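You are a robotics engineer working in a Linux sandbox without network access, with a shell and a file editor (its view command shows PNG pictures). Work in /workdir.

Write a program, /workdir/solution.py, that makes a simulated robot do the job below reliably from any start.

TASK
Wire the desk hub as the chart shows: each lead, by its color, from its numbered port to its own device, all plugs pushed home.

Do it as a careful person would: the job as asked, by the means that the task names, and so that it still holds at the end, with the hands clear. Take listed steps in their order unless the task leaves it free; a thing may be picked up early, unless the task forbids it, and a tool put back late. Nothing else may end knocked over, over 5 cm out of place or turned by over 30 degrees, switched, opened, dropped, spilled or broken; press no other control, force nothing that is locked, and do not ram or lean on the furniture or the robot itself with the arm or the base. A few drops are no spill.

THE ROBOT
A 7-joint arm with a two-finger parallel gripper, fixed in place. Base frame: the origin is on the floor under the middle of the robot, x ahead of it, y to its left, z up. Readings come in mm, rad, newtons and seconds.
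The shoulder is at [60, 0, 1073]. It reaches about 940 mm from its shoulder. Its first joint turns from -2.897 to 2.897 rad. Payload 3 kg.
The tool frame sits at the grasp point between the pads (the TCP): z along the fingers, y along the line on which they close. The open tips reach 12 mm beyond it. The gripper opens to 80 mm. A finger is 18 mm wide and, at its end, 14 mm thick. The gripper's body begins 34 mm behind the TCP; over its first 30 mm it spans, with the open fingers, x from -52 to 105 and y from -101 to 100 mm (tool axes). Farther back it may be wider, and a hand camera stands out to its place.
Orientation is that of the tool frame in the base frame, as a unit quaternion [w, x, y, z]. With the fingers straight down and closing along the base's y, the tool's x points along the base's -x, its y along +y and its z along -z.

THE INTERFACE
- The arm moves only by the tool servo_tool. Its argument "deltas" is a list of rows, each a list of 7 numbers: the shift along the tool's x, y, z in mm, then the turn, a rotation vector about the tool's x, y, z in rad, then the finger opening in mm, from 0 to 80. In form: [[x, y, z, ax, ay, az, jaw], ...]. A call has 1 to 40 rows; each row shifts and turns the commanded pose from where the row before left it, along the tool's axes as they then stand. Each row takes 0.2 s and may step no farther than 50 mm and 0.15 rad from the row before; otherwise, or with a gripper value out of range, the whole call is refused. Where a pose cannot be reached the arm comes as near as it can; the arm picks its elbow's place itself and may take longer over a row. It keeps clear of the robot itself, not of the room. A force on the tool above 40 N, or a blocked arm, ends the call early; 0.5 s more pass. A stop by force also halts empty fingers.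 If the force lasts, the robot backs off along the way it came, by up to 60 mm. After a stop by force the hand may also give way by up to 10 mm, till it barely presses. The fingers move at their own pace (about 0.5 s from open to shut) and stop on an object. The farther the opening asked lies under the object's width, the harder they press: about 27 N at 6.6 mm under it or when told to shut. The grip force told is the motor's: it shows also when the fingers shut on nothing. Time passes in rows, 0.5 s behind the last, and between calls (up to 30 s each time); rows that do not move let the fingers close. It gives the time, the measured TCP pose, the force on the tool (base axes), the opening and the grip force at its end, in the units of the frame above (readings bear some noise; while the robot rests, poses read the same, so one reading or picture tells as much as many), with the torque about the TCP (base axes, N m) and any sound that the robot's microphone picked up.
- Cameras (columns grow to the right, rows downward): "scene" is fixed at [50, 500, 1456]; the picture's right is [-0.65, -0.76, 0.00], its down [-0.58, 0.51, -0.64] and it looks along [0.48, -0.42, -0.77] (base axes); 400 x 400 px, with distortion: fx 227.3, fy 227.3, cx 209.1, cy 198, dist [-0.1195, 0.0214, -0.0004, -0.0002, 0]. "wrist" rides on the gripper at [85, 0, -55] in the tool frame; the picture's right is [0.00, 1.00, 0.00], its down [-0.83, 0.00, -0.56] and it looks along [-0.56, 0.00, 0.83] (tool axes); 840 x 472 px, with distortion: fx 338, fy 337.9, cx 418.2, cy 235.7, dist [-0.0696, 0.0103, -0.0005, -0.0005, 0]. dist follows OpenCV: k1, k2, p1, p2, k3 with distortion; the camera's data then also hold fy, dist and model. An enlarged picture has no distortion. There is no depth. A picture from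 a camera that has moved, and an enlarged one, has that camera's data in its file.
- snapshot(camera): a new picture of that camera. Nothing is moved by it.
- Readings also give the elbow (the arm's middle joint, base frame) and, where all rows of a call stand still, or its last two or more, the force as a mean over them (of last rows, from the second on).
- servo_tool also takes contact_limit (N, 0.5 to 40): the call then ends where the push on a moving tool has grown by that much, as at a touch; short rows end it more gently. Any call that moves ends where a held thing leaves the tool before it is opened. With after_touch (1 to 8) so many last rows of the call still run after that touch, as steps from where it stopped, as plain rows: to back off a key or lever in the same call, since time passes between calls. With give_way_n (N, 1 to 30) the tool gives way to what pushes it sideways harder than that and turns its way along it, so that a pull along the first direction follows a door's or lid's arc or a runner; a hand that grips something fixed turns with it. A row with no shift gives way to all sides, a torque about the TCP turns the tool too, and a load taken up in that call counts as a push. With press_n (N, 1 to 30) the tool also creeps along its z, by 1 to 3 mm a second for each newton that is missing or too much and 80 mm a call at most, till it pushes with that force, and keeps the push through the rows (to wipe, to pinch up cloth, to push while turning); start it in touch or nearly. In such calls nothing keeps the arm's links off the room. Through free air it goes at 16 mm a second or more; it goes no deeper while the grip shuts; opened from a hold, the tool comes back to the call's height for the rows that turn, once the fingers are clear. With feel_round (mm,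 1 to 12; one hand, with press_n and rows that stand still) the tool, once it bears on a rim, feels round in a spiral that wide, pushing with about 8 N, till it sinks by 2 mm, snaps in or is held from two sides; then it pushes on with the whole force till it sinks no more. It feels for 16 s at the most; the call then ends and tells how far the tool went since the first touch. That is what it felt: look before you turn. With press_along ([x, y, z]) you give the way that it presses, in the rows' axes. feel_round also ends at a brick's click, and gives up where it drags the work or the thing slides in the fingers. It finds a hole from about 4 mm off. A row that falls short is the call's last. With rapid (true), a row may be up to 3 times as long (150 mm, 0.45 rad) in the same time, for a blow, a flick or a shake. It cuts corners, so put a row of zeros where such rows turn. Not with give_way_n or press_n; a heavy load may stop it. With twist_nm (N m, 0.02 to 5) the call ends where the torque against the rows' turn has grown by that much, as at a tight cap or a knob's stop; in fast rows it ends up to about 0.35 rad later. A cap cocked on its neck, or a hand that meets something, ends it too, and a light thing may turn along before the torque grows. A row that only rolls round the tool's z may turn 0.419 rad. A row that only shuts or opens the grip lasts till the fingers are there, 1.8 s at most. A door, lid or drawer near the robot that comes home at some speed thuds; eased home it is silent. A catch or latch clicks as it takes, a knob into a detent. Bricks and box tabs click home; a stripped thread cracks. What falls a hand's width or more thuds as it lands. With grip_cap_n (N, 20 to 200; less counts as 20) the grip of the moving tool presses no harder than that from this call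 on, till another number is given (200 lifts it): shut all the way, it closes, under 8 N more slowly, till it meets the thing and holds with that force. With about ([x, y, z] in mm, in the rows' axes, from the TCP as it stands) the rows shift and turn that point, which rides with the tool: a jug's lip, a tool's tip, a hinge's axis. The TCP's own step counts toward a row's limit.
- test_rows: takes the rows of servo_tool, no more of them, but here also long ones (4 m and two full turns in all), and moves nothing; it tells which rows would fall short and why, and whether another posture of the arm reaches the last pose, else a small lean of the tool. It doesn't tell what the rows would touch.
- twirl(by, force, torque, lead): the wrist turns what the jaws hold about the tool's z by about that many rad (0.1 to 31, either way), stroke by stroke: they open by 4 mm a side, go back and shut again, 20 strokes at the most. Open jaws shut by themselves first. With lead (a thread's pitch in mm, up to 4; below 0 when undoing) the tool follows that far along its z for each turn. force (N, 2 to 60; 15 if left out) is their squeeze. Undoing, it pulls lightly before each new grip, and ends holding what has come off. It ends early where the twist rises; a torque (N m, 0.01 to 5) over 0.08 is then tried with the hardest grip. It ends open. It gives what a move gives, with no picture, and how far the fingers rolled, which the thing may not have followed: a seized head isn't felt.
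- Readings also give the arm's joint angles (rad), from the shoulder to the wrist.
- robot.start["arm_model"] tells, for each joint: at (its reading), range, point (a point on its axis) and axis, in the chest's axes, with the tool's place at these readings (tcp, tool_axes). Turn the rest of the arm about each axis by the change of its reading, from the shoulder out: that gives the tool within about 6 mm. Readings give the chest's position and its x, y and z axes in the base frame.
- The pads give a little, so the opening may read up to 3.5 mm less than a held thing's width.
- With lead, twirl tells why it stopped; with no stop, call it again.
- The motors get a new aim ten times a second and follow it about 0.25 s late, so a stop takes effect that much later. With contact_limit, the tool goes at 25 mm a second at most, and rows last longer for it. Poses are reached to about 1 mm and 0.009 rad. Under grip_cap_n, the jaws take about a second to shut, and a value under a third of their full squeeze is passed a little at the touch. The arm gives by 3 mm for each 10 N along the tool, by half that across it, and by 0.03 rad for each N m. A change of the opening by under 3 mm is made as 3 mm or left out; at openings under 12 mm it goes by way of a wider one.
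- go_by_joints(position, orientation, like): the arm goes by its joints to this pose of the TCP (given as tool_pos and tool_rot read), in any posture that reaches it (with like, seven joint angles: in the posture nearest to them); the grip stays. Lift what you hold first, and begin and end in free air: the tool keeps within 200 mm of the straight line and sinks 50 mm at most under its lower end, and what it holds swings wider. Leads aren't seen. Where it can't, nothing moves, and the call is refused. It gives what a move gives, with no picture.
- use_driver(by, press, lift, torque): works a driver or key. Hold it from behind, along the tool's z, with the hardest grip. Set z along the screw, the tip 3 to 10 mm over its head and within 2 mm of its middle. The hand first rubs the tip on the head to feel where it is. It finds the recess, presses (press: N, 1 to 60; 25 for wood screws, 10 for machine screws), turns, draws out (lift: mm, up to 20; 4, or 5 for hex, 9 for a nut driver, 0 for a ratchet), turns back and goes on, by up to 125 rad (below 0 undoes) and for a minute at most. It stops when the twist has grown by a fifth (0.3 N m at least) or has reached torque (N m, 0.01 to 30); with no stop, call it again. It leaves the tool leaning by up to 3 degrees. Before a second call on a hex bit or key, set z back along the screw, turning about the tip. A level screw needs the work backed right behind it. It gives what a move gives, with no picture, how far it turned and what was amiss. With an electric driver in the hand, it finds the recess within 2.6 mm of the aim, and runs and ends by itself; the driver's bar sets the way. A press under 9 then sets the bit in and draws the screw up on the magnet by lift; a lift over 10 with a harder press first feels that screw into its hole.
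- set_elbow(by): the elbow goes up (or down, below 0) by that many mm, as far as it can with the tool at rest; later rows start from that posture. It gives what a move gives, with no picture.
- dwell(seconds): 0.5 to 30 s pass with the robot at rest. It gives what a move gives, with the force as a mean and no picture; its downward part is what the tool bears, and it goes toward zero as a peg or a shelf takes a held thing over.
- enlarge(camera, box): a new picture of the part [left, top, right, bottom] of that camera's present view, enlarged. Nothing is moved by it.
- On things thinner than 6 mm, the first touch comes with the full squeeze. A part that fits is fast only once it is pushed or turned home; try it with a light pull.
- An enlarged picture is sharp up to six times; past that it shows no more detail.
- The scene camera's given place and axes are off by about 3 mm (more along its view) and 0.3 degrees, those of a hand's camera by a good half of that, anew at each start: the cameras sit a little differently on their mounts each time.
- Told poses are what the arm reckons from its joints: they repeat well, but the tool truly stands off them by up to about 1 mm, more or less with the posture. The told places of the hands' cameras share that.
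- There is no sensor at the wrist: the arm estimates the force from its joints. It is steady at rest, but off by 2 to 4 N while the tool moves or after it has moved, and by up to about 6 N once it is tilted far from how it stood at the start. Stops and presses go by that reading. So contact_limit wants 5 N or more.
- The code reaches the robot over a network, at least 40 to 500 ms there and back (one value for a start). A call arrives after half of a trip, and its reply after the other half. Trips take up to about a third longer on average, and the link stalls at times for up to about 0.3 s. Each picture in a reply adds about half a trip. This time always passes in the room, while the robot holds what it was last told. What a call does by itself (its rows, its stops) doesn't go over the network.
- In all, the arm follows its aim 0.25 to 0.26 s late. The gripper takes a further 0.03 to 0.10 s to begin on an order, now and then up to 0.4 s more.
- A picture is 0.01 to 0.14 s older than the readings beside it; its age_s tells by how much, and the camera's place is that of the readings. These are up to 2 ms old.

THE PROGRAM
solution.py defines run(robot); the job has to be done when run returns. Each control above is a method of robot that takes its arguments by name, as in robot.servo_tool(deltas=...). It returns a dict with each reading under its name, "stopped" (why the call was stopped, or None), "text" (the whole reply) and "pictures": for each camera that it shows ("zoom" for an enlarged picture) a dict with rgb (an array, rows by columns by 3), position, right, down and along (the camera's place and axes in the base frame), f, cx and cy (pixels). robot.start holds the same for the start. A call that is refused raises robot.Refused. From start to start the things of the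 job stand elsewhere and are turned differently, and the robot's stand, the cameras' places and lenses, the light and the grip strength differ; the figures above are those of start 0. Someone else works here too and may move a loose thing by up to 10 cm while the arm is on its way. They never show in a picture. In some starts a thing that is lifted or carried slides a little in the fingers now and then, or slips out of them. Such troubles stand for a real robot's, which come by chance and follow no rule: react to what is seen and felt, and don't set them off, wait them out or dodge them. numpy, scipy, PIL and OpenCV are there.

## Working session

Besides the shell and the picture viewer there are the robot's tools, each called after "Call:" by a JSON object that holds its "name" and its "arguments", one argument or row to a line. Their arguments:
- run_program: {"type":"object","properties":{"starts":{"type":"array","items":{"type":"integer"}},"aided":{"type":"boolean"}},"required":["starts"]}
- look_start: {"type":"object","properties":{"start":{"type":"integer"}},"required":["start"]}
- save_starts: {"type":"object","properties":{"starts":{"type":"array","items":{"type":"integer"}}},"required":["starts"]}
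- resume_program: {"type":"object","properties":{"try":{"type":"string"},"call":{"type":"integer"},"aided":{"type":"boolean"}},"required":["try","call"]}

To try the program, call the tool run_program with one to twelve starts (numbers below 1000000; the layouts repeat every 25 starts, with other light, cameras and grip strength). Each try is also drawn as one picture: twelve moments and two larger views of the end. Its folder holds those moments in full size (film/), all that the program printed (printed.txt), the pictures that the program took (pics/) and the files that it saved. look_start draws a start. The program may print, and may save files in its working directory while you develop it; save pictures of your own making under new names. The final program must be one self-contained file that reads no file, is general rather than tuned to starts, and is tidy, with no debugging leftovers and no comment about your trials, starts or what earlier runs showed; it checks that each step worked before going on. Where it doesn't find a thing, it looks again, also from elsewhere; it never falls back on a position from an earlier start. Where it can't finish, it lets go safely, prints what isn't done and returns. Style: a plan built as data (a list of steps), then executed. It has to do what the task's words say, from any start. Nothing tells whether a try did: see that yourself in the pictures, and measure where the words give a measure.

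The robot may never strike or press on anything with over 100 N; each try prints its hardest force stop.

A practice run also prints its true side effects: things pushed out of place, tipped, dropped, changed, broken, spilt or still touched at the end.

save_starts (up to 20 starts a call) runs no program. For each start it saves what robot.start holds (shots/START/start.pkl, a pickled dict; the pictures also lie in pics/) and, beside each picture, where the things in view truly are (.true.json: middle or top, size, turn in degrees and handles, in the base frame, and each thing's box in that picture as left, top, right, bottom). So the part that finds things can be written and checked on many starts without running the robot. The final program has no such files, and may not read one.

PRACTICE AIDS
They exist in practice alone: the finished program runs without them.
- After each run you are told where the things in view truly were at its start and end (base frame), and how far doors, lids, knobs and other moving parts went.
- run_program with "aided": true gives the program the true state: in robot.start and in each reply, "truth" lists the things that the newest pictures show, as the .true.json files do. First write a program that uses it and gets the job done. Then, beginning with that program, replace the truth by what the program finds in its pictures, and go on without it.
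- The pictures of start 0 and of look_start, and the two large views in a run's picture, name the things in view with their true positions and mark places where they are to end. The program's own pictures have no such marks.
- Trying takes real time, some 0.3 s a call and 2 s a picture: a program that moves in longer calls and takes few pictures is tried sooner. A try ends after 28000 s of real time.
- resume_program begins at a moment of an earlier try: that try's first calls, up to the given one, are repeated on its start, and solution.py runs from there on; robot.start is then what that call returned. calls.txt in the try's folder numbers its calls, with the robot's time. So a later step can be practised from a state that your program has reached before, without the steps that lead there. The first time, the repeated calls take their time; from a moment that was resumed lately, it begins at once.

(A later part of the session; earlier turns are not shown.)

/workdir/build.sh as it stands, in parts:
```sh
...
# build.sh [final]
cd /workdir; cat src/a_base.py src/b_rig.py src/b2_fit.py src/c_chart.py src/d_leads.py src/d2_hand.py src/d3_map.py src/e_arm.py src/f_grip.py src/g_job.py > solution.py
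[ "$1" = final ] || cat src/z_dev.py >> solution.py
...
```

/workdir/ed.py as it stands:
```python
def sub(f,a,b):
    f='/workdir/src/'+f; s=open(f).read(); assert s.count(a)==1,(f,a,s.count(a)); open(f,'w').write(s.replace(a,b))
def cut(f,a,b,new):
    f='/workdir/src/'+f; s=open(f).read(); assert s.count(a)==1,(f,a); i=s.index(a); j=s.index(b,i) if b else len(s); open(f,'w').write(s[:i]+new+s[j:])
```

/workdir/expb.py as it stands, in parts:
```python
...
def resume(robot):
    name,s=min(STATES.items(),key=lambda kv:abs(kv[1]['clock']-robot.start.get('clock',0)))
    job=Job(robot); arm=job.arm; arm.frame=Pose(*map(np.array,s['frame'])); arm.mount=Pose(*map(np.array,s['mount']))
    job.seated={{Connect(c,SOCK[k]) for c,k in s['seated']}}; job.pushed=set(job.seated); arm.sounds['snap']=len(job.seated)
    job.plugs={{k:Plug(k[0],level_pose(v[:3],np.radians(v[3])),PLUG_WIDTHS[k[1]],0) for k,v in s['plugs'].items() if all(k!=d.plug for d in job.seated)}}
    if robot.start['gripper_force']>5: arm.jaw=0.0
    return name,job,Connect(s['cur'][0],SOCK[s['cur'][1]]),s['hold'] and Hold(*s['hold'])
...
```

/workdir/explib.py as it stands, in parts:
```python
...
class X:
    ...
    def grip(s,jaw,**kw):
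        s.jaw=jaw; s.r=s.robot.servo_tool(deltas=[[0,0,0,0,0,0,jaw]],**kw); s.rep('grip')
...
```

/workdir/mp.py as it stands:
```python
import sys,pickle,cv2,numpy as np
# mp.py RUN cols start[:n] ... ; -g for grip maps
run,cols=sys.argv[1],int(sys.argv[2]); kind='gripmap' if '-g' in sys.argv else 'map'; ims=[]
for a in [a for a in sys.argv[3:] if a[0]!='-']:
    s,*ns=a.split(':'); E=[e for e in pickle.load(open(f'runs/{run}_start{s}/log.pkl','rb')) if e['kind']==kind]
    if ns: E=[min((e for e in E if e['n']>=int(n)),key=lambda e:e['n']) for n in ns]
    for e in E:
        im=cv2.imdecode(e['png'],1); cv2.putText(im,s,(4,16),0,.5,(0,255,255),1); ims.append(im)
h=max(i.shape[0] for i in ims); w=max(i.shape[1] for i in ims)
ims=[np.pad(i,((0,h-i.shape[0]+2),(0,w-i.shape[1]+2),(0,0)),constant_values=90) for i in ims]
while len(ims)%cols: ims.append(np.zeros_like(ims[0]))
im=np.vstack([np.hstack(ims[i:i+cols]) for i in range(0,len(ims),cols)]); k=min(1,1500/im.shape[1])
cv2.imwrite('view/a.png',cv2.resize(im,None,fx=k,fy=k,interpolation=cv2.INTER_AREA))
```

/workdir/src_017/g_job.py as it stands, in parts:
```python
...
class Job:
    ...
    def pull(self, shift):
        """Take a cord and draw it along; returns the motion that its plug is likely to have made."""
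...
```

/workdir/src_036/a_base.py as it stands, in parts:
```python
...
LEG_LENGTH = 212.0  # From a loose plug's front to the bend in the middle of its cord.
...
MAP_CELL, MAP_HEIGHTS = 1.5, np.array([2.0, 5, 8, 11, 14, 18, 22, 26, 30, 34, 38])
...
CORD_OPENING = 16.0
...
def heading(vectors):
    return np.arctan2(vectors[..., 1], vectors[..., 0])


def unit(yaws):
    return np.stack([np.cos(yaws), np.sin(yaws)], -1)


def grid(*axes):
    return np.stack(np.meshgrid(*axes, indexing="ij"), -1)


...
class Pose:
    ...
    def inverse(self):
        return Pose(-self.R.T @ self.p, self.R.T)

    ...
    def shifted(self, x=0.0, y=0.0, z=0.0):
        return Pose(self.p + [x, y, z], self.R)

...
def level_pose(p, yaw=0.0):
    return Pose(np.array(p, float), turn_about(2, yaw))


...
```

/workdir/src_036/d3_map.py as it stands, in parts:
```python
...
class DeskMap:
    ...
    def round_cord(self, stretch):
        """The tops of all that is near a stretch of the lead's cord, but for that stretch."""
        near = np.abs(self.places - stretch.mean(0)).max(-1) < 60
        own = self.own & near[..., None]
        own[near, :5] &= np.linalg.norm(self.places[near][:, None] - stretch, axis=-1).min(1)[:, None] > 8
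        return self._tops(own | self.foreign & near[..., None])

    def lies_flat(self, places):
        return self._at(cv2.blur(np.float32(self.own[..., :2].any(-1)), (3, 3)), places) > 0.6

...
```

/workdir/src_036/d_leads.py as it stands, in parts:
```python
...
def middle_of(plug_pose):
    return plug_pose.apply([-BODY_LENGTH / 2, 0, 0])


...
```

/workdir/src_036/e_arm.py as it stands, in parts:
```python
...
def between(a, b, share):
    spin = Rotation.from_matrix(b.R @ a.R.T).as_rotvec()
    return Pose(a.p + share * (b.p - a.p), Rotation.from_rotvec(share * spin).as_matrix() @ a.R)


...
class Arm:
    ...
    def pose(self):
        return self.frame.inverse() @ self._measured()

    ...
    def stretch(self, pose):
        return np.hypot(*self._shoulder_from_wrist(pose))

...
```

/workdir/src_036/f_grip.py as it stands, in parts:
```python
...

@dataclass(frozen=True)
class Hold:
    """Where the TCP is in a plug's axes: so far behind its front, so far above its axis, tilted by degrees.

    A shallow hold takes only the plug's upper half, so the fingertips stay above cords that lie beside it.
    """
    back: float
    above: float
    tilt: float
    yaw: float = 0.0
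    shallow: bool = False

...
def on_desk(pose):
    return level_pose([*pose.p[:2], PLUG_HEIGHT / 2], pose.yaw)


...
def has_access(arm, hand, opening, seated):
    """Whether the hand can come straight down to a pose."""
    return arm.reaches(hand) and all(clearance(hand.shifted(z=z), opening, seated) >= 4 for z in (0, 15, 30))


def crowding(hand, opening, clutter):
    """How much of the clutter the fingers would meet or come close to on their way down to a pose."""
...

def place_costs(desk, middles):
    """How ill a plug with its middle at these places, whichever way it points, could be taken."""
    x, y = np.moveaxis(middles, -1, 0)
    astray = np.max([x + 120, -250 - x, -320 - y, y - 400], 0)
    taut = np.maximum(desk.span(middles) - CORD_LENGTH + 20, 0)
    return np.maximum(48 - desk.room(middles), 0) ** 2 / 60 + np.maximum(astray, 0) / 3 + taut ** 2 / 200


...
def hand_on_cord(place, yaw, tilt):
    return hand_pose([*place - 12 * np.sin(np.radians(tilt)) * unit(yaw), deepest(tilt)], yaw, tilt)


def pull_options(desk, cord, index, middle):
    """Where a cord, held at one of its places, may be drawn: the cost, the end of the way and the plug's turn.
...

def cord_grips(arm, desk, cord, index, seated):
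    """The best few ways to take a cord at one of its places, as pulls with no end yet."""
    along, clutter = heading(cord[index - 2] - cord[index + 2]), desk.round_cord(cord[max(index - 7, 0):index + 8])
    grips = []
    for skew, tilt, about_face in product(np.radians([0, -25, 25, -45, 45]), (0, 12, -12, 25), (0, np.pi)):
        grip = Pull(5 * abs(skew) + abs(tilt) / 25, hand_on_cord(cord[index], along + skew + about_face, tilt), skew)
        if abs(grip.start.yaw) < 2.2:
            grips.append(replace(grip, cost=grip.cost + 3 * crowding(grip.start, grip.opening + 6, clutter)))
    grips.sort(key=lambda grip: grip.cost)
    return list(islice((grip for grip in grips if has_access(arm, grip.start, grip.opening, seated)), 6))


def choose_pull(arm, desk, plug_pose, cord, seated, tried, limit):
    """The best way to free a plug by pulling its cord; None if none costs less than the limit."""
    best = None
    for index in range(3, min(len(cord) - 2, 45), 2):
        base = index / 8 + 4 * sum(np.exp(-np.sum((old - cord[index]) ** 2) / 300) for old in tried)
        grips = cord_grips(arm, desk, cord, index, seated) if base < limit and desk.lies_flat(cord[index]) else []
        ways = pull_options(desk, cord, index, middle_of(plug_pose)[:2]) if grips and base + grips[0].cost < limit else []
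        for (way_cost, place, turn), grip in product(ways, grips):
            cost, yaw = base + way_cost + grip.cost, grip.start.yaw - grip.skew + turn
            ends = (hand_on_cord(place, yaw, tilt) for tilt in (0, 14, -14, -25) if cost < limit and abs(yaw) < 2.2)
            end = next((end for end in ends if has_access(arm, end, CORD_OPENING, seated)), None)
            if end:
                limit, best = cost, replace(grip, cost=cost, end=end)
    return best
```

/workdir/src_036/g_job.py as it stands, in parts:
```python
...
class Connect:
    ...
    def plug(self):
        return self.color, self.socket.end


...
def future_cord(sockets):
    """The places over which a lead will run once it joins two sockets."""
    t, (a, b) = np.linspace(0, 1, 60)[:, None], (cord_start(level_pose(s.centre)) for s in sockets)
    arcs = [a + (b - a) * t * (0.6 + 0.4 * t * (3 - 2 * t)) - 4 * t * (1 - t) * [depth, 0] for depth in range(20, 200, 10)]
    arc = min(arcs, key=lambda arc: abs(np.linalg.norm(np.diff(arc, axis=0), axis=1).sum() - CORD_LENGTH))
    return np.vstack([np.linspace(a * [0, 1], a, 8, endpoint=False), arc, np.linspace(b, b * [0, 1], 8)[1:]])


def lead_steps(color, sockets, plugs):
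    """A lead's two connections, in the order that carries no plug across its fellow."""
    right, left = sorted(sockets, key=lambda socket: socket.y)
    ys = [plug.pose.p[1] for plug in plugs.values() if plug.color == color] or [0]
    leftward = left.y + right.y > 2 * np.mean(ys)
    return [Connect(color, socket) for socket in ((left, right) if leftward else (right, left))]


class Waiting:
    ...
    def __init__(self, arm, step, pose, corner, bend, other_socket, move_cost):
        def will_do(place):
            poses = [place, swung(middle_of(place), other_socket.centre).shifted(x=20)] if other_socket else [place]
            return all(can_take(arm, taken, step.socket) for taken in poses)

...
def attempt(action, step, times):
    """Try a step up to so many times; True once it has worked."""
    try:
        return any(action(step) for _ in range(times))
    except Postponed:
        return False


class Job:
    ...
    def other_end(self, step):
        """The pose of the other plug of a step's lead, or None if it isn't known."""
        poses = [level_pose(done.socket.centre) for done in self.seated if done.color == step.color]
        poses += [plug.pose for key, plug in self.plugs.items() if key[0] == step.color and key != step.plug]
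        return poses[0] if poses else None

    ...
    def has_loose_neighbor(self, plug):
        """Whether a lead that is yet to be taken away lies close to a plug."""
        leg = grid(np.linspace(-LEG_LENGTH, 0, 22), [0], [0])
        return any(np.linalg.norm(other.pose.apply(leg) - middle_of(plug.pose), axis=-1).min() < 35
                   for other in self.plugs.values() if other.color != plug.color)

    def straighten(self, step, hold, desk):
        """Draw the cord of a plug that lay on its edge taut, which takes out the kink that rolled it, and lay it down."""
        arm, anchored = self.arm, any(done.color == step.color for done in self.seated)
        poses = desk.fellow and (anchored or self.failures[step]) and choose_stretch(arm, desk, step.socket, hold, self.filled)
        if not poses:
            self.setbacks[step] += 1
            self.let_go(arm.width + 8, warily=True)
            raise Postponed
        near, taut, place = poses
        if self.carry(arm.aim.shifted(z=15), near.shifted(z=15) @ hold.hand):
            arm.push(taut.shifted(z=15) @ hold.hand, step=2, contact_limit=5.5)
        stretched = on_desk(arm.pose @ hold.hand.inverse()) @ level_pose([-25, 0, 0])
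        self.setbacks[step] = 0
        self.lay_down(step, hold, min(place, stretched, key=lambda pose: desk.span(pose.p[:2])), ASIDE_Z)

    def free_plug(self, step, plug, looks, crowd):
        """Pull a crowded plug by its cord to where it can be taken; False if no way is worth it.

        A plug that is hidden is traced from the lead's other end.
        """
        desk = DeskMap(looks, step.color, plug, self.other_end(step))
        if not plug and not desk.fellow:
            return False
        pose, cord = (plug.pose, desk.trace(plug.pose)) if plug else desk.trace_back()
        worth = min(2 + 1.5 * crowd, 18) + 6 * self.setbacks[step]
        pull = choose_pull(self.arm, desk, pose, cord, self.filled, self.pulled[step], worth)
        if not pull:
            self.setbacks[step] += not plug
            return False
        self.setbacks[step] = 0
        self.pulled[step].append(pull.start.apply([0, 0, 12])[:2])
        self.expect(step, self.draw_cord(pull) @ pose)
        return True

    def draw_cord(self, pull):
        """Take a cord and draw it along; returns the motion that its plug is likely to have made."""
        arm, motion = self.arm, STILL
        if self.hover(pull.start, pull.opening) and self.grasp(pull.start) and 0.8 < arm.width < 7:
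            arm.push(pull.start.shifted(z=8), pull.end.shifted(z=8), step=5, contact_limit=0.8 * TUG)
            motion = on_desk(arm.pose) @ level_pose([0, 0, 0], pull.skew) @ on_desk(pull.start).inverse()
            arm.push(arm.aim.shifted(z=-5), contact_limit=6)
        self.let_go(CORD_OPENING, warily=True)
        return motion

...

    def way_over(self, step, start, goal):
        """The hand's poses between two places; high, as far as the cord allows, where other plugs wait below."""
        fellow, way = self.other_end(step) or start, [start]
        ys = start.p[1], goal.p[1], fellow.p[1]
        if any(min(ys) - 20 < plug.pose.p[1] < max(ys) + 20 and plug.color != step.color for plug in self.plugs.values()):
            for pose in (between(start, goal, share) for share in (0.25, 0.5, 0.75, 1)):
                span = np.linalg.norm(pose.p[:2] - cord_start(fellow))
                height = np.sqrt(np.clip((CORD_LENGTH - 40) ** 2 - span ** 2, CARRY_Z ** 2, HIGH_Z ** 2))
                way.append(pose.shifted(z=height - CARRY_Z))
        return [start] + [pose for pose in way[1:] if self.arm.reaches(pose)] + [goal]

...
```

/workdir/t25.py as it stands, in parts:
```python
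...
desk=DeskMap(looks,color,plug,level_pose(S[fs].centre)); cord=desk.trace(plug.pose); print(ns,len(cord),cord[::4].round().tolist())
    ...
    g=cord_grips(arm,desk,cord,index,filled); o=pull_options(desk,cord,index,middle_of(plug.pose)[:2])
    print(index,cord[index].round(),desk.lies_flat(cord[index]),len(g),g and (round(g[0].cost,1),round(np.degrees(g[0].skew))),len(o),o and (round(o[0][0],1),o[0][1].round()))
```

View /workdir/view/a.png

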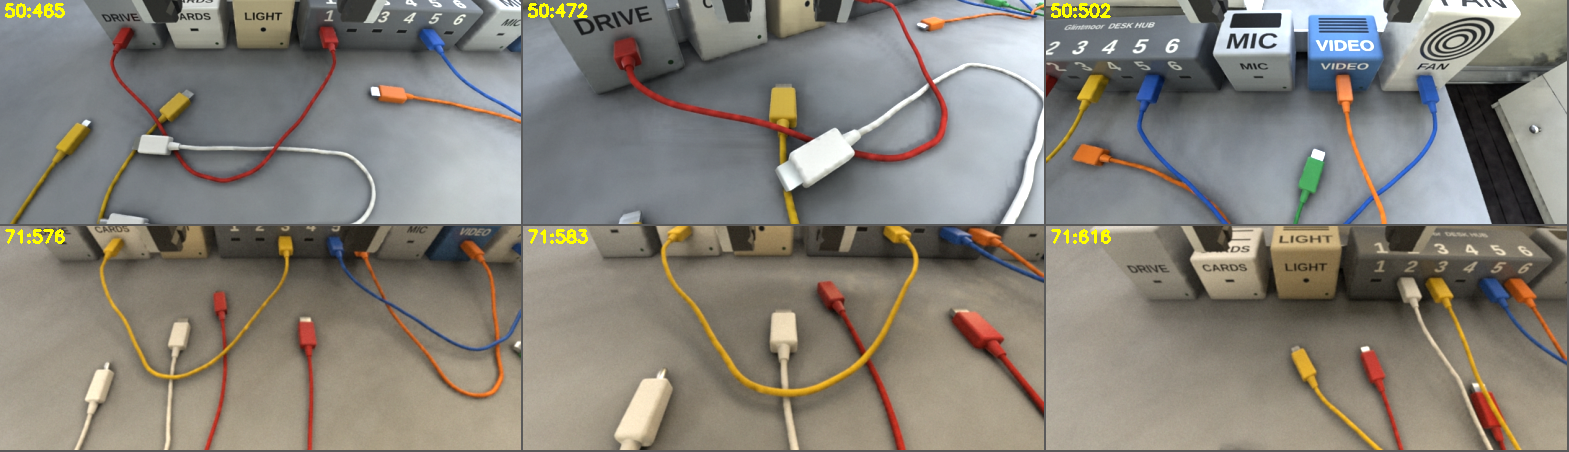

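```bash
cd /workdir && cat > /tmp/e.py <<'EOF'
import sys; sys.path.insert(0,'/workdir')
from ed import *
sub('d3_map.py','''        """The tops of all that is near a stretch of the lead's cord, but for that stretch."""
''','''        """The tops of all that is near a stretch of the lead's cord, but for that stretch and its blur above it."""
''')
sub('d3_map.py','own[near, :5] &= np.linalg.norm(self.places[near][:, None] - stretch, axis=-1).min(1)[:, None] > 8','own[near] &= cdist(self.places[near], stretch).min(1)[:, None] > 7 + 0.9 * MAP_HEIGHTS')
sub('g_job.py','def lead_steps(','''def leg_of(plug_pose):
    """The places under a plug and its cord, were that to run straight back."""
    return plug_pose.p[:2] - np.linspace(0, LEG_LENGTH, 22)[:, None] * unit(plug_pose.yaw)


def lead_steps(''')
cut('g_job.py','        leg = grid(np.linspace(-LEG_LENGTH, 0, 22)','\n    def straighten','''        return any(cdist(leg_of(other.pose), [middle_of(plug.pose)[:2]]).min() < 35
                   for other in self.plugs.values() if other.color != plug.color)
''')
cut('g_job.py','    def way_over(','            for pose in (between(start','''    def lies_under(self, step):
        """Whether a connected cord runs over the cord behind a step's plug."""
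        cords = [future_cord((a.socket, b.socket)) for a, b in permutations(self.seated, 2) if a.color == b.color]
        return any(cdist(leg_of(self.plugs[step.plug].pose)[:16], cord).min() < 10 for cord in cords)

    def way_over(self, step, start, goal):
        """The hand's poses between two places; high, as far as the cords allow, where other plugs wait below."""
        fellow, way = self.other_end(step) or start, [start]
        ys = start.p[1], goal.p[1], fellow.p[1]
        below = any(min(ys) - 20 < plug.pose.p[1] < max(ys) + 20 and plug.color != step.color for plug in self.plugs.values())
        if below and not self.lies_under(step):
''')
sub('g_job.py','other_socket.centre).shifted(x=20)]','other_socket.centre).shifted(x=28)]')
EOF
python3 /tmp/e.py; ./build.sh; (python3 t25.py 036_start50 414 orange wide VIDEO port1,DRIVE,FAN,port5,VIDEO | head -9;  python3 t25.py 036_start50 721 orange wide VIDEO port1,DRIVE,FAN,port5,VIDEO,port3,CARDS,port4,MIC | head -14; python3 t25.py 035_start39 644 blue wide FAN port1,port2,port3,port4,port6,DRIVE,CARDS,LIGHT,MIC,VIDEO,FAN | head -10) | sed 's/np.float64//g' | cut -c1-200; grep -h -B3 "grasp  ->" runs/036_start*/log.txt | grep -c "contact_limit': 6}.*stopped"; grep -h "grasp  ->" runs/036_start*/log.txt | wc -l
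```

```text
1863 solution.py
[404, 406, 408, 410, 412, 414] 75 [[-83.0, -14.0], [-86.0, -34.0], [-90.0, -54.0], [-95.0, -73.0], [-101.0, -92.0], [-108.0, -111.0], [-116.0, -129.0], [-128.0, -145.0], [-144.0, -157.0], [-153.0, -17
((52.88039702244711), array([-84.89, -29.22,  12.9 ]), (36.70640985066653), array([-167.39,  -66.72,   12.9 ]), (32.318483704623844)) 0.6585662364959717
3 [-85. -29.] True 4 ((4.9), 45) 25 ((3.3), array([-167.,  -67.]))
5 [-86. -39.] True 4 ((59.1), -45) 25 ((3.3), array([-169.,  -77.]))
7 [-89. -49.] True 5 ((70.8), -45) 25 ((3.6), array([-171.,  -86.]))
9 [-91. -59.] True 6 ((8.7), 45) 25 ((4.7), array([-188.,  -66.]))
11 [-94. -68.] True 6 ((75.9), -25) 0 []
13 [-97. -78.] True 6 ((81.7), -25) 0 []
15 [-100.  -87.] True 6 ((85.9), -25) 0 []
[711, 713, 715, 717, 719, 721] 75 [[-33.0, 14.0], [-32.0, -6.0], [-33.0, -26.0], [-41.0, -44.0], [-52.0, -61.0], [-66.0, -75.0], [-84.0, -83.0], [-104.0, -84.0], [-123.0, -91.0], [-137.0, -105.0], [-1
None 0.5865085124969482
3 [-32.  -1.] True 0 [] 0 []
5 [-32. -11.] True 0 [] 0 []
7 [-32. -21.] True 0 [] 0 []
9 [-35. -30.] True 0 [] 0 []
11 [-39. -40.] True 0 [] 0 []
13 [-44. -48.] True 0 [] 0 []
15 [-49. -57.] True 0 [] 0 []
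17 [-55. -65.] True 1 ((203.4), -45) 0 []
19 [-62. -72.] True 5 ((157.9), -25) 0 []
21 [-70. -77.] True 6 ((163.6), -25) 0 []
23 [-79. -81.] True 6 ((173.3), -25) 0 []
25 [-89. -84.] True 6 ((159.1), 25) 0 []
[634, 636, 638, 640, 642, 644] 75 [[-42.0, -163.0], [-52.0, -146.0], [-65.0, -131.0], [-83.0, -121.0], [-102.0, -118.0], [-122.0, -121.0], [-140.0, -129.0], [-154.0, -143.0], [-162.0, -162.0], [-162.0
((52.859376865486524), array([ -59.93, -139.87,   15.58]), (-26.374751974908076), array([-152.89, -164.62,   12.9 ]), (9.926113943509783)) 0.6860165596008301
3 [ -49. -150.] True 0 [] 13 ((30.2), array([-147., -173.]))
5 [ -55. -142.] True 3 ((24.3), 25) 16 ((27.9), array([-153., -165.]))
7 [ -62. -135.] True 4 ((16.4), 25) 11 ((46.6), array([ -99., -157.]))
9 [ -69. -128.] True 6 ((33.1), 25) 12 ((44.2), array([-107., -165.]))
11 [ -78. -123.] True 6 ((27.4), 0) 8 ((44.2), array([-116., -161.]))
13 [ -88. -120.] True 6 ((34.7), 0) 5 ((43.0), array([-140., -187.]))
15 [ -97. -118.] True 6 ((37.2), 0) 4 ((43.6), array([-135., -171.]))
17 [-107. -118.] True 6 ((49.2), 25) 1 ((50.7), array([-130., -156.]))
3
264
```

```bash
cd /workdir && python3 sm.py 036 -b 51 52 53 54 55 56 57 58 64 70 | grep -v "~to.*lay_down OK\( survey\)\?$" | grep -v "^[0-9]* [a-z]*>[A-Za-z0-9]* ([^)]*) b[0-9]*t[0-9]*y[-0-9]*S\? w[0-9.]* OK$" | cut -c1-220; python3 pv.py 036_start50 2 0.7 707 725 813 864
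```

```text
== 51
   ok: wp2=
   ok: rp1= oVI=
   ok: yp3
   seats #494 
   ok: rDR rp1 bFA bp5 oVI op6 wLI wp2 gp4 gMI
== 52
   ok: yp3= yCA= wLI=
   ok: op6= rp1= bFA= bp5=
   ok: rDR rp1 oVI op6 gp4 gMI bp5 bFA wp2 wLI
496 yellow>port3 (-46,290,6@-4 m.005) b20t9y0S w15.7 H[-2,0.3,2.2,p-4,e0.83] OK
   seats #557 
== 53
   ok: yCA= gp4= gMI=
   ok: rDR rp1 bFA bp5 oVI op6
300 green>port4 (-167,-268,5@24 m.004) b20t20y0 w16.1 MISS feel OK
   ok: gMI
384 white>LIGHT (-94,210,5@15 m.012 dip10) b15t9y0S CROWD8 PULL#396 [-184,174@36 -266,167 c5.4 w2.9 x
   ok: wLI
432 yellow>port3 (-62,248,6@-1 m.004) b15t14y-26 w16.3 H[-4,0.7,1.0,p0,e0.77] ASKEW lay_down x
458 yellow>port3 (-117,-8,8@-58 m.014) b20t20y0 w18.2 x
475 yellow>port3 (-117,-8,8@-58 m.013) b20t9y0S w18.2 straighten POSTPONED
520 yellow>port3 (-117,-9,8@-58 m.015) b20t20y0 w18.6 straighten lay_down x
544 yellow>port3 (-202,-23,6@-153 m.013) b20t14y26 w16.3 OK reseat MISS
   seats #595 red>DRIVE:4.70 yellow>CARDS:7.30
== 54
   ok: wp2= wLI= rp1= gp4= gMI= yp3= op6= oVI=
   ok: rDR rp1 bFA bp5 oVI op6 gp4 gMI wp2
   seats #565 
== 55
   ok: yCA= gp4= gMI= rp1= rDR= wp2=
   ok: bFA bp5 oVI op6 gp4 gMI wp2 wLI yp3
   seats #537 
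   ok: rDR rp1
== 56
   ok: rDR= rp1= bp5= gp4=
   ok: bFA bp5 oVI op6 gp4 gMI wp2
340 white>LIGHT (-154,216,4@59 m.005) b20t14y0 w12.9 H[-0,1.4,-0.2,p-1,e0.01] ASKEW lay_down x
   ok: wLI yp3
430 yellow>CARDS (-149,302,5@71 m.003) b20t20y0 w12.9 H[-2,1.0,1.0,p-4,e0.80] OK
461 red>DRIVE (-100,103,5@12 m.004) b20t25y0S w12.6 H[-1,1.4,0.0,p0,e0.72] OK
   seats #523 
   ok: rp1
== 57
   ok: gp4= gMI= yCA= bFA=
   ok: rDR=
   ok: rp1=
   ok: rDR= yp3=
262 orange>port6~to(-165,17) (-230,60,6@15 m.005) POSTPONED survey
   ok: wp2 wLI yp3
   ok: rDR
428 red>port1 (-191,4,5@-47 m.003) b20t20y0 w16.0 H[2,0.5,-7.3,p-1,e0.02] ASKEW lay_down x
   ok: rp1 bFA bp5 oVI
588 orange>port6 (-115,147,9@79 m.009 dip14) b15t20y0S w16.0 H[-2,0.7,0.8,p-4,e0.14] OK
   seats #688 
   ok: gp4 gMI
== 58
   ok: gMI= yCA= bp5= rDR= oVI=
   ok: gp4= op6=
189 red>port1~to(-106,116) (-129,62,6@20 m.005 dip7) POSTPONED
   ok: wLI=
   ok: rDR rp1 bFA bp5 oVI op6 wLI wp2 gp4 gMI
   seats #661 blue>port5:3.60
== 64
   ok: oVI= yCA= op6= gMI= gp4= rDR=
   ok: bp5 bFA wp2 wLI yp3
396 red>DRIVE (-94,56,5@-8 m.010) b17t29y0S CROWD14 PULL#414 [-243,122@-33 -326,-64 c11.6 w2.4 x
   ok: rp1 oVI op6
550 green>port4 (-86,-249,5@-37 m.005) b15t4y0S CROWD7 PULL#562 [-205,-180@-27 -332,-172 c10.4 w1.7 tug#568 x
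573 green>port4 (-124,-216,5@-28 m.006) b23t9y0S CROWD2 w16.1 cov tug#586 OK
   seats #634 
   ok: gMI
== 70
   ok: yCA=
   ok: gMI= bp5= gp4=
   ok: rDR=
   ok: rDR rp1 bFA bp5 oVI op6
410 green>port4 (-112,-229,5@-25 m.004) b15t4y0S CROWD13 PULL#428 [-228,-174@-26 -326,-286 c9.6 w1.9 x
   ok: gp4 gMI wp2 wLI yp3
   seats #606 
```

View /workdir/view/a.png

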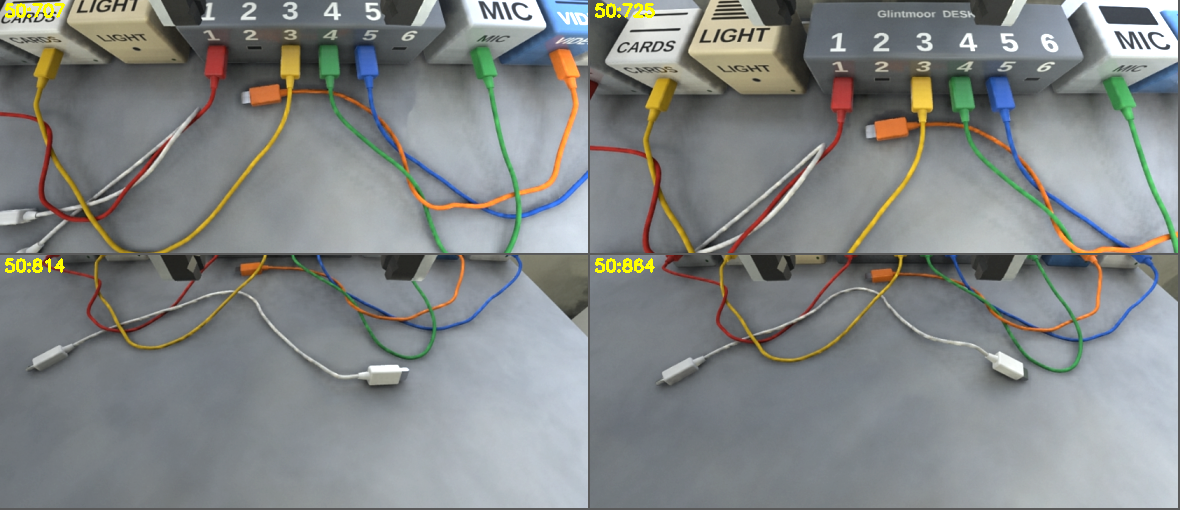

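```bash
cd /workdir && cat > /tmp/e.py <<'EOF'
import sys; sys.path.insert(0,'/workdir')
from ed import *
cut('f_grip.py','@dataclass(frozen=True)\nclass Pull:','def place_costs','''@dataclass(frozen=True)
class Pull:
    """A way to move a plug that can't well be gripped: where the hand takes its cord and lets go, and how the plug turns."""
    cost: float
    start: Pose
    opening: float
    end: Pose
    turn: float


''')
cut('f_grip.py','def cord_grips(',None,'''def cord_grips(arm, desk, cord, index, seated):
    """The best few ways to take a cord at one of its places: the cost, the hand's pose, the opening and the skew."""
    along, clutter = heading(cord[index - 2] - cord[index + 2]), desk.round_cord(cord[max(index - 7, 0):index + 8])
    grips = []
    for skew, tilt, about_face in product(np.radians([0, -25, 25, -45, 45]), (0, 12, -12, 25), (0, np.pi)):
        hand, opening = hand_on_cord(cord[index], along + skew + about_face, tilt), CORD_OPENING + 18 * abs(np.tan(skew))
        if abs(hand.yaw) < 2.2:
            grips.append((5 * abs(skew) + abs(tilt) / 25 + 3 * crowding(hand, opening + 6, clutter), hand, opening, skew))
    grips.sort(key=lambda grip: grip[0])
    return list(islice((grip for grip in grips if has_access(arm, *grip[1:3], seated)), 6))


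def choose_pull(arm, desk, plug_pose, cord, seated, tried, limit):
    """The best way to free a plug by pulling its cord; None if none costs less than the limit.

    The hand should end in line with the cord, but may stop short of that by a twist.
    """
    best = None
    for index in range(3, min(len(cord) - 2, 45), 2):
        base = index / 8 + 4 * sum(np.exp(-np.sum((old - cord[index]) ** 2) / 300) for old in tried)
        grips = cord_grips(arm, desk, cord, index, seated) if base < limit and desk.lies_flat(cord[index]) else []
        ways = pull_options(desk, cord, index, middle_of(plug_pose)[:2]) if grips and base + grips[0][0] < limit else []
        for (way_cost, place, turn), (grip_cost, hand, opening, skew), share in product(ways, grips, (0, 0.4, 0.8)):
            twist = share * (turn - skew)
            cost, yaw = base + way_cost + grip_cost + 4 * abs(twist), hand.yaw + turn - skew - twist
            ends = (hand_on_cord(place, yaw, tilt) for tilt in (0, 14, -14, -25) if cost < limit and abs(yaw) < 2.2)
            end = next((end for end in ends if has_access(arm, end, CORD_OPENING, seated)), None)
            if end:
                limit, best = cost, Pull(cost, hand, opening, end, turn)
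    return best
''')
sub('g_job.py','motion = on_desk(arm.pose) @ level_pose([0, 0, 0], pull.skew) @ on_desk(pull.start).inverse()','motion = level_pose(on_desk(arm.pose).p, pull.start.yaw + pull.turn) @ on_desk(pull.start).inverse()')
EOF
python3 /tmp/e.py; ./build.sh; sed -i 's/(round(g\[0\].cost,1),round(np.degrees(g\[0\].skew)))/(round(g[0][0],1),round(np.degrees(g[0][3])))/' t25.py; (python3 t25.py 036_start50 414 orange wide VIDEO port1,DRIVE,FAN,port5,VIDEO | sed -n 2p; python3 t25.py 035_start39 644 blue wide FAN port1,port2,port3,port4,port6,DRIVE,CARDS,LIGHT,MIC,VIDEO,FAN | sed -n 2p) | sed 's/np.float64//g' | cut -c1-200; cat x5.py
```

```text
1861 solution.py
((11.080618259959795), array([-87.92, -25.16,  15.58]), (-53.29359014933351), array([-167.39,  -81.72,   12.9 ]), (-106.4647862840766)) 0.6542823314666748
((52.859376865486524), array([ -59.93, -139.87,   15.58]), (-26.374751974908076), array([-152.89, -164.62,   12.9 ]), (9.926113943509787)) 0.6674284934997559
def run(robot):
    name,job,step,hold=resume(robot); arm=job.arm; W=step.socket.plug_width
    place=level_pose({'35':[-105,20,5.5],'42':[-115,60,5.5],'46':[-105,-50,5.5]}[name[9:11]])
    job.lay_down(step,hold,place,CARRY_Z)
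    for n,(most,back) in enumerate([(4,25),(7,25),(7,60),(7,25)]):
        plug,looks=job.locate(step); T=truth_of(job,step)
        place=on_desk(plug.pose); hold=desk_hold(20,9); hand=place@hold.hand
        ok=job.hover(hand,W+12) and job.grasp(hand); print(n,T,'grip',ok,arm.width)
        arm.move(arm.aim.shifted(z=4)); arm.look(HAND_BOX)
        if job.holds(W): print('plug_in',job.plug_in(step,hold)); break
        anchor=cord_start(job.other_end(step)); away=cord_start(place)-anchor; yaw=np.radians(106); span=np.linalg.norm(away)
        def at(d,z): return (level_pose([*anchor+unit(yaw)*(d+43.5),5.5+z],yaw)@hold.hand)
        a=arm.move(at(span,12),at(360,12),step=15,contact_limit=6); f0=arm.force@np.r_[unit(yaw),0]; out=[]
        for d in range(364,420,3):
            arm.push(at(d,12),step=3); f=f0-arm.force@np.r_[unit(yaw),0]; out.append((d,round(f,1)))
            if f>most: break
        print('   span',round(span),out); arm.look(HAND_BOX); arm.look()
        arm.push(at(d-back,0.5),step=4,contact_limit=6); job.expect(step,arm.pose@hold.hand.inverse()); job.let_go(W+10)
    job.let_go(W+5)
```

```bash
cd /workdir && cat > x6.py <<'EOF'
def run(robot):
    name,job,step,hold=resume(robot)
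    print(name,step,attempt(job.connect,step,8),dict(job.arm.sounds))
EOF
python3 expb.py x6.py 036_start50:402 035_start39:625
```

```text
{'036_start50:402': (653.2, ('orange', 'port6'), (28.0, 10.2, 29.0, 0.0, False)), '035_start39:625': (933.7, ('blue', 'port5'), (19.7, 9.7, 14.0, 0.0, False))}
```

Call:
{"name": "resume_program", "arguments": {
  "try": "036_start50",
  "call": 402,
  "aided": true
}}

```text
start 50: the program ran to its end; ended at 736 s after 51 calls; force stops 0; side effects: none; picture: runs/037_start50/film.png
truly, at the start (base frame, mm): red lead middle [448.0, 278.0, 743.0]; red wide plug middle [567.0, 308.0, 745.0], turned -63.0 degrees; red small plug middle [538.0, 361.0, 745.0], turned -63.0 degrees; yellow lead middle [272.0, 464.0, 742.0]; white lead middle [370.0, 258.0, 743.0]; white wide plug middle [459.0, 344.0, 746.0], turned -32.0 degrees; green lead middle [700.0, 22.0, 742.0]; green wide plug middle [800.0, 102.0, 745.0], turned -81.0 degrees; green small plug middle [808.0, 42.0, 745.0], turned -81.0 degrees; orange lead middle [615.0, 176.0, 742.0]; orange wide plug middle [647.0, 295.0, 745.0], turned -29.0 degrees; orange small plug middle [699.0, 265.0, 745.0], turned -29.0 degrees; blue lead middle [616.0, 36.0, 742.0]; blue wide plug middle [680.0, 142.0, 745.0], turned -45.0 degrees; blue small plug middle [723.0, 99.0, 745.0], turned -45.0 degrees
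truly, at the end (base frame, mm): red lead middle [420.0, 419.0, 755.0]; red wide plug middle [577.0, 400.0, 776.0], turned -45.0 degrees; yellow lead middle [255.0, 422.0, 742.0]; white lead middle [414.0, 334.0, 743.0]; green lead middle [625.0, 43.0, 743.0]; green wide plug middle [739.0, 129.0, 746.0], turned -71.0 degrees; green small plug middle [727.0, 42.0, 745.0], turned -83.0 degrees; orange lead middle [698.0, 129.0, 758.0]; orange wide plug middle [697.0, 279.0, 776.0], turned -45.0 degrees; orange small plug middle [815.0, 159.0, 776.0], turned -44.0 degrees; blue lead middle [713.0, 140.0, 757.0]; blue wide plug middle [672.0, 304.0, 776.0], turned -47.0 degrees; blue small plug middle [877.0, 99.0, 776.0], turned -47.0 degrees; wiring chart middle [713.0, 507.0, 912.0], turned -48.0 degrees
036_start50:402 orange lead into port 6 True {'snap': 6}
```

Call:
{"name": "resume_program", "arguments": {
  "try": "035_start39",
  "call": 625,
  "aided": true
}}

```text
start 39: the program ran to its end; ended at 1065 s after 103 calls; force stops 0; side effects: none; picture: runs/038_start39/film.png
truly, at the start (base frame, mm): red lead middle [413.0, 353.0, 743.0]; red wide plug middle [530.0, 392.0, 745.0], turned -57.0 degrees; red small plug middle [497.0, 442.0, 745.0], turned -57.0 degrees; yellow lead middle [280.0, 575.0, 742.0]; yellow wide plug middle [364.0, 666.0, 745.0], turned -29.0 degrees; yellow small plug middle [311.0, 694.0, 745.0], turned -29.0 degrees; white lead middle [359.0, 391.0, 743.0]; white wide plug middle [418.0, 502.0, 745.0], turned -14.0 degrees; white small plug middle [359.0, 514.0, 745.0], turned -13.0 degrees; green lead middle [693.0, 153.0, 742.0]; green wide plug middle [771.0, 255.0, 745.0], turned -63.0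 degrees; green small plug middle [797.0, 201.0, 745.0], turned -63.0 degrees; orange lead middle [511.0, 313.0, 742.0]; orange wide plug middle [605.0, 394.0, 745.0], turned -63.0 degrees; orange small plug middle [630.0, 340.0, 745.0], turned -63.0 degrees; blue lead middle [595.0, 139.0, 742.0]
truly, at the end (base frame, mm): red lead middle [397.0, 525.0, 757.0]; red wide plug middle [541.0, 506.0, 776.0], turned -45.0 degrees; yellow lead middle [428.0, 476.0, 756.0]; yellow wide plug middle [589.0, 458.0, 776.0], turned -45.0 degrees; white lead middle [445.0, 439.0, 753.0]; white wide plug middle [565.0, 482.0, 775.0], turned -45.0 degrees; white small plug middle [485.0, 563.0, 776.0], turned -45.0 degrees; green lead middle [632.0, 283.0, 758.0]; green wide plug middle [614.0, 434.0, 776.0], turned -45.0 degrees; orange lead middle [643.0, 245.0, 757.0]; orange wide plug middle [662.0, 385.0, 776.0], turned -45.0 degrees; orange small plug middle [780.0, 266.0, 776.0], turned -45.0 degrees; blue lead middle [685.0, 234.0, 750.0]; blue wide plug middle [725.0, 302.0, 745.0], turned -111.0 degrees; blue small plug middle [843.0, 205.0, 776.0], turned -45.0 degrees
035_start39:625 blue lead into port 5 False {'snap': 11}
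```

```bash
cd /workdir; grep -h "choose_pull\|draw_cord\|grasp" runs/037_start50/log.txt runs/038_start39/log.txt | cut -c1-170; python3 mp.py 038 2 39:103 2>&1 | tail -1
```

```text
  < #12 choose_pull  -> [[-88.4 -25.   15.6]@-54 [-152.9  -66.6   12.9]@-106] cost 11.0 limit 18.0
  > #12 draw_cord [ [[-88.4 -25.   15.6]@-54 [-152.9  -66.6   12.9]@-106] cost 11.0]
  < #18 grasp  -> True 
  < #24 draw_cord  -> [ -71.3 -107.1    0. ]@-43 
  < #38 grasp  -> True 
  < #19 choose_pull  -> None limit 18.0
  < #31 choose_pull  -> None limit 24.0
  < #43 choose_pull  -> None limit 30.0
  < #55 choose_pull  -> None limit 36.0
  < #67 choose_pull  -> None limit 42.0
  < #79 choose_pull  -> None limit 48.0
  < #91 choose_pull  -> None limit 54.0
  < #103 choose_pull  -> None limit 60.0
```

View /workdir/view/a.png

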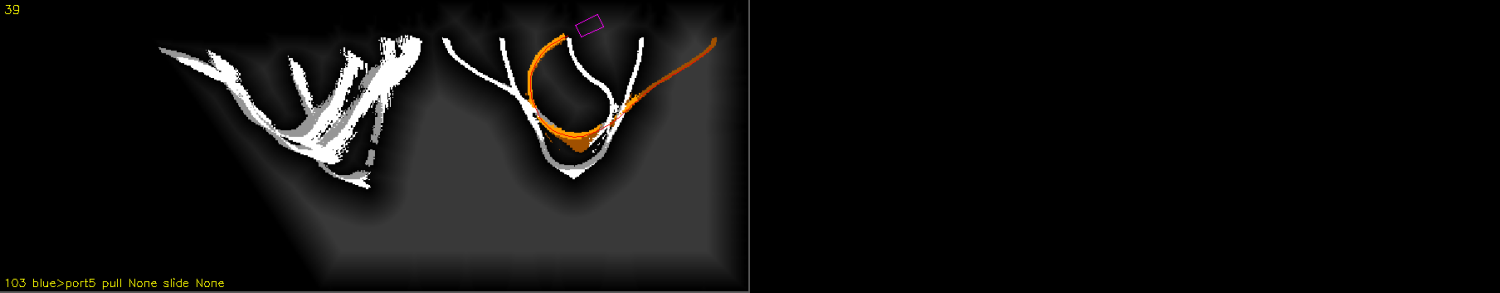

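```bash
cd /workdir && cat > /tmp/e.py <<'EOF'
import sys; sys.path.insert(0,'/workdir')
from ed import *
sub('g_job.py','worth = min(2 + 1.5 * crowd, 18) + 6 * self.setbacks[step]','worth = min(2 + 1.5 * crowd, 18) + (6 if crowd < 40 else 16) * self.setbacks[step]')
EOF
python3 /tmp/e.py; sed -i 's/step,8)/step,12)/' x6.py; python3 expb.py x6.py 036_start50:721 035_start39:625
```

```text
{'036_start50:721': (1132.1, ('orange', 'port6'), (19.9, 9.1, 20.0, 0.0, False)), '035_start39:625': (933.7, ('blue', 'port5'), (19.7, 9.7, 14.0, 0.0, False))}
```

Call:
{"name": "resume_program", "arguments": {
  "try": "035_start39",
  "call": 625,
  "aided": true
}}

```text
start 39: the program ran to its end; ended at 1069 s after 93 calls; force stops 0; side effects: none; picture: runs/039_start39/film.png
truly, at the start (base frame, mm): red lead middle [413.0, 353.0, 743.0]; red wide plug middle [530.0, 392.0, 745.0], turned -57.0 degrees; red small plug middle [497.0, 442.0, 745.0], turned -57.0 degrees; yellow lead middle [280.0, 575.0, 742.0]; yellow wide plug middle [364.0, 666.0, 745.0], turned -29.0 degrees; yellow small plug middle [311.0, 694.0, 745.0], turned -29.0 degrees; white lead middle [359.0, 391.0, 743.0]; white wide plug middle [418.0, 502.0, 745.0], turned -14.0 degrees; white small plug middle [359.0, 514.0, 745.0], turned -13.0 degrees; green lead middle [693.0, 153.0, 742.0]; green wide plug middle [771.0, 255.0, 745.0], turned -63.0 degrees; green small plug middle [797.0, 201.0, 745.0], turned -63.0 degrees; orange lead middle [511.0, 313.0, 742.0]; orange wide plug middle [605.0, 394.0, 745.0], turned -63.0 degrees; orange small plug middle [630.0, 340.0, 745.0], turned -63.0 degrees; blue lead middle [595.0, 139.0, 742.0]
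truly, at the end (base frame, mm): red lead middle [397.0, 525.0, 757.0]; red wide plug middle [541.0, 506.0, 776.0], turned -45.0 degrees; yellow lead middle [428.0, 476.0, 756.0]; yellow wide plug middle [589.0, 458.0, 776.0], turned -45.0 degrees; yellow small plug middle [422.0, 624.0, 776.0], turned -45.0 degrees; white lead middle [445.0, 439.0, 753.0]; white wide plug middle [565.0, 482.0, 775.0], turned -45.0 degrees; white small plug middle [485.0, 563.0, 776.0], turned -45.0 degrees; green lead middle [612.0, 294.0, 754.0]; green wide plug middle [613.0, 434.0, 776.0], turned -46.0 degrees; green small plug middle [717.0, 327.0, 775.0], turned -44.0 degrees; orange lead middle [637.0, 251.0, 756.0]; orange wide plug middle [662.0, 385.0, 776.0], turned -44.0 degrees; orange small plug middle [779.0, 266.0, 776.0], turned -45.0 degrees; blue lead middle [672.0, 251.0, 756.0]; blue wide plug middle [637.0, 410.0, 777.0], turned -45.0 degrees
035_start39:625 blue lead into port 5 True {'snap': 12}
```

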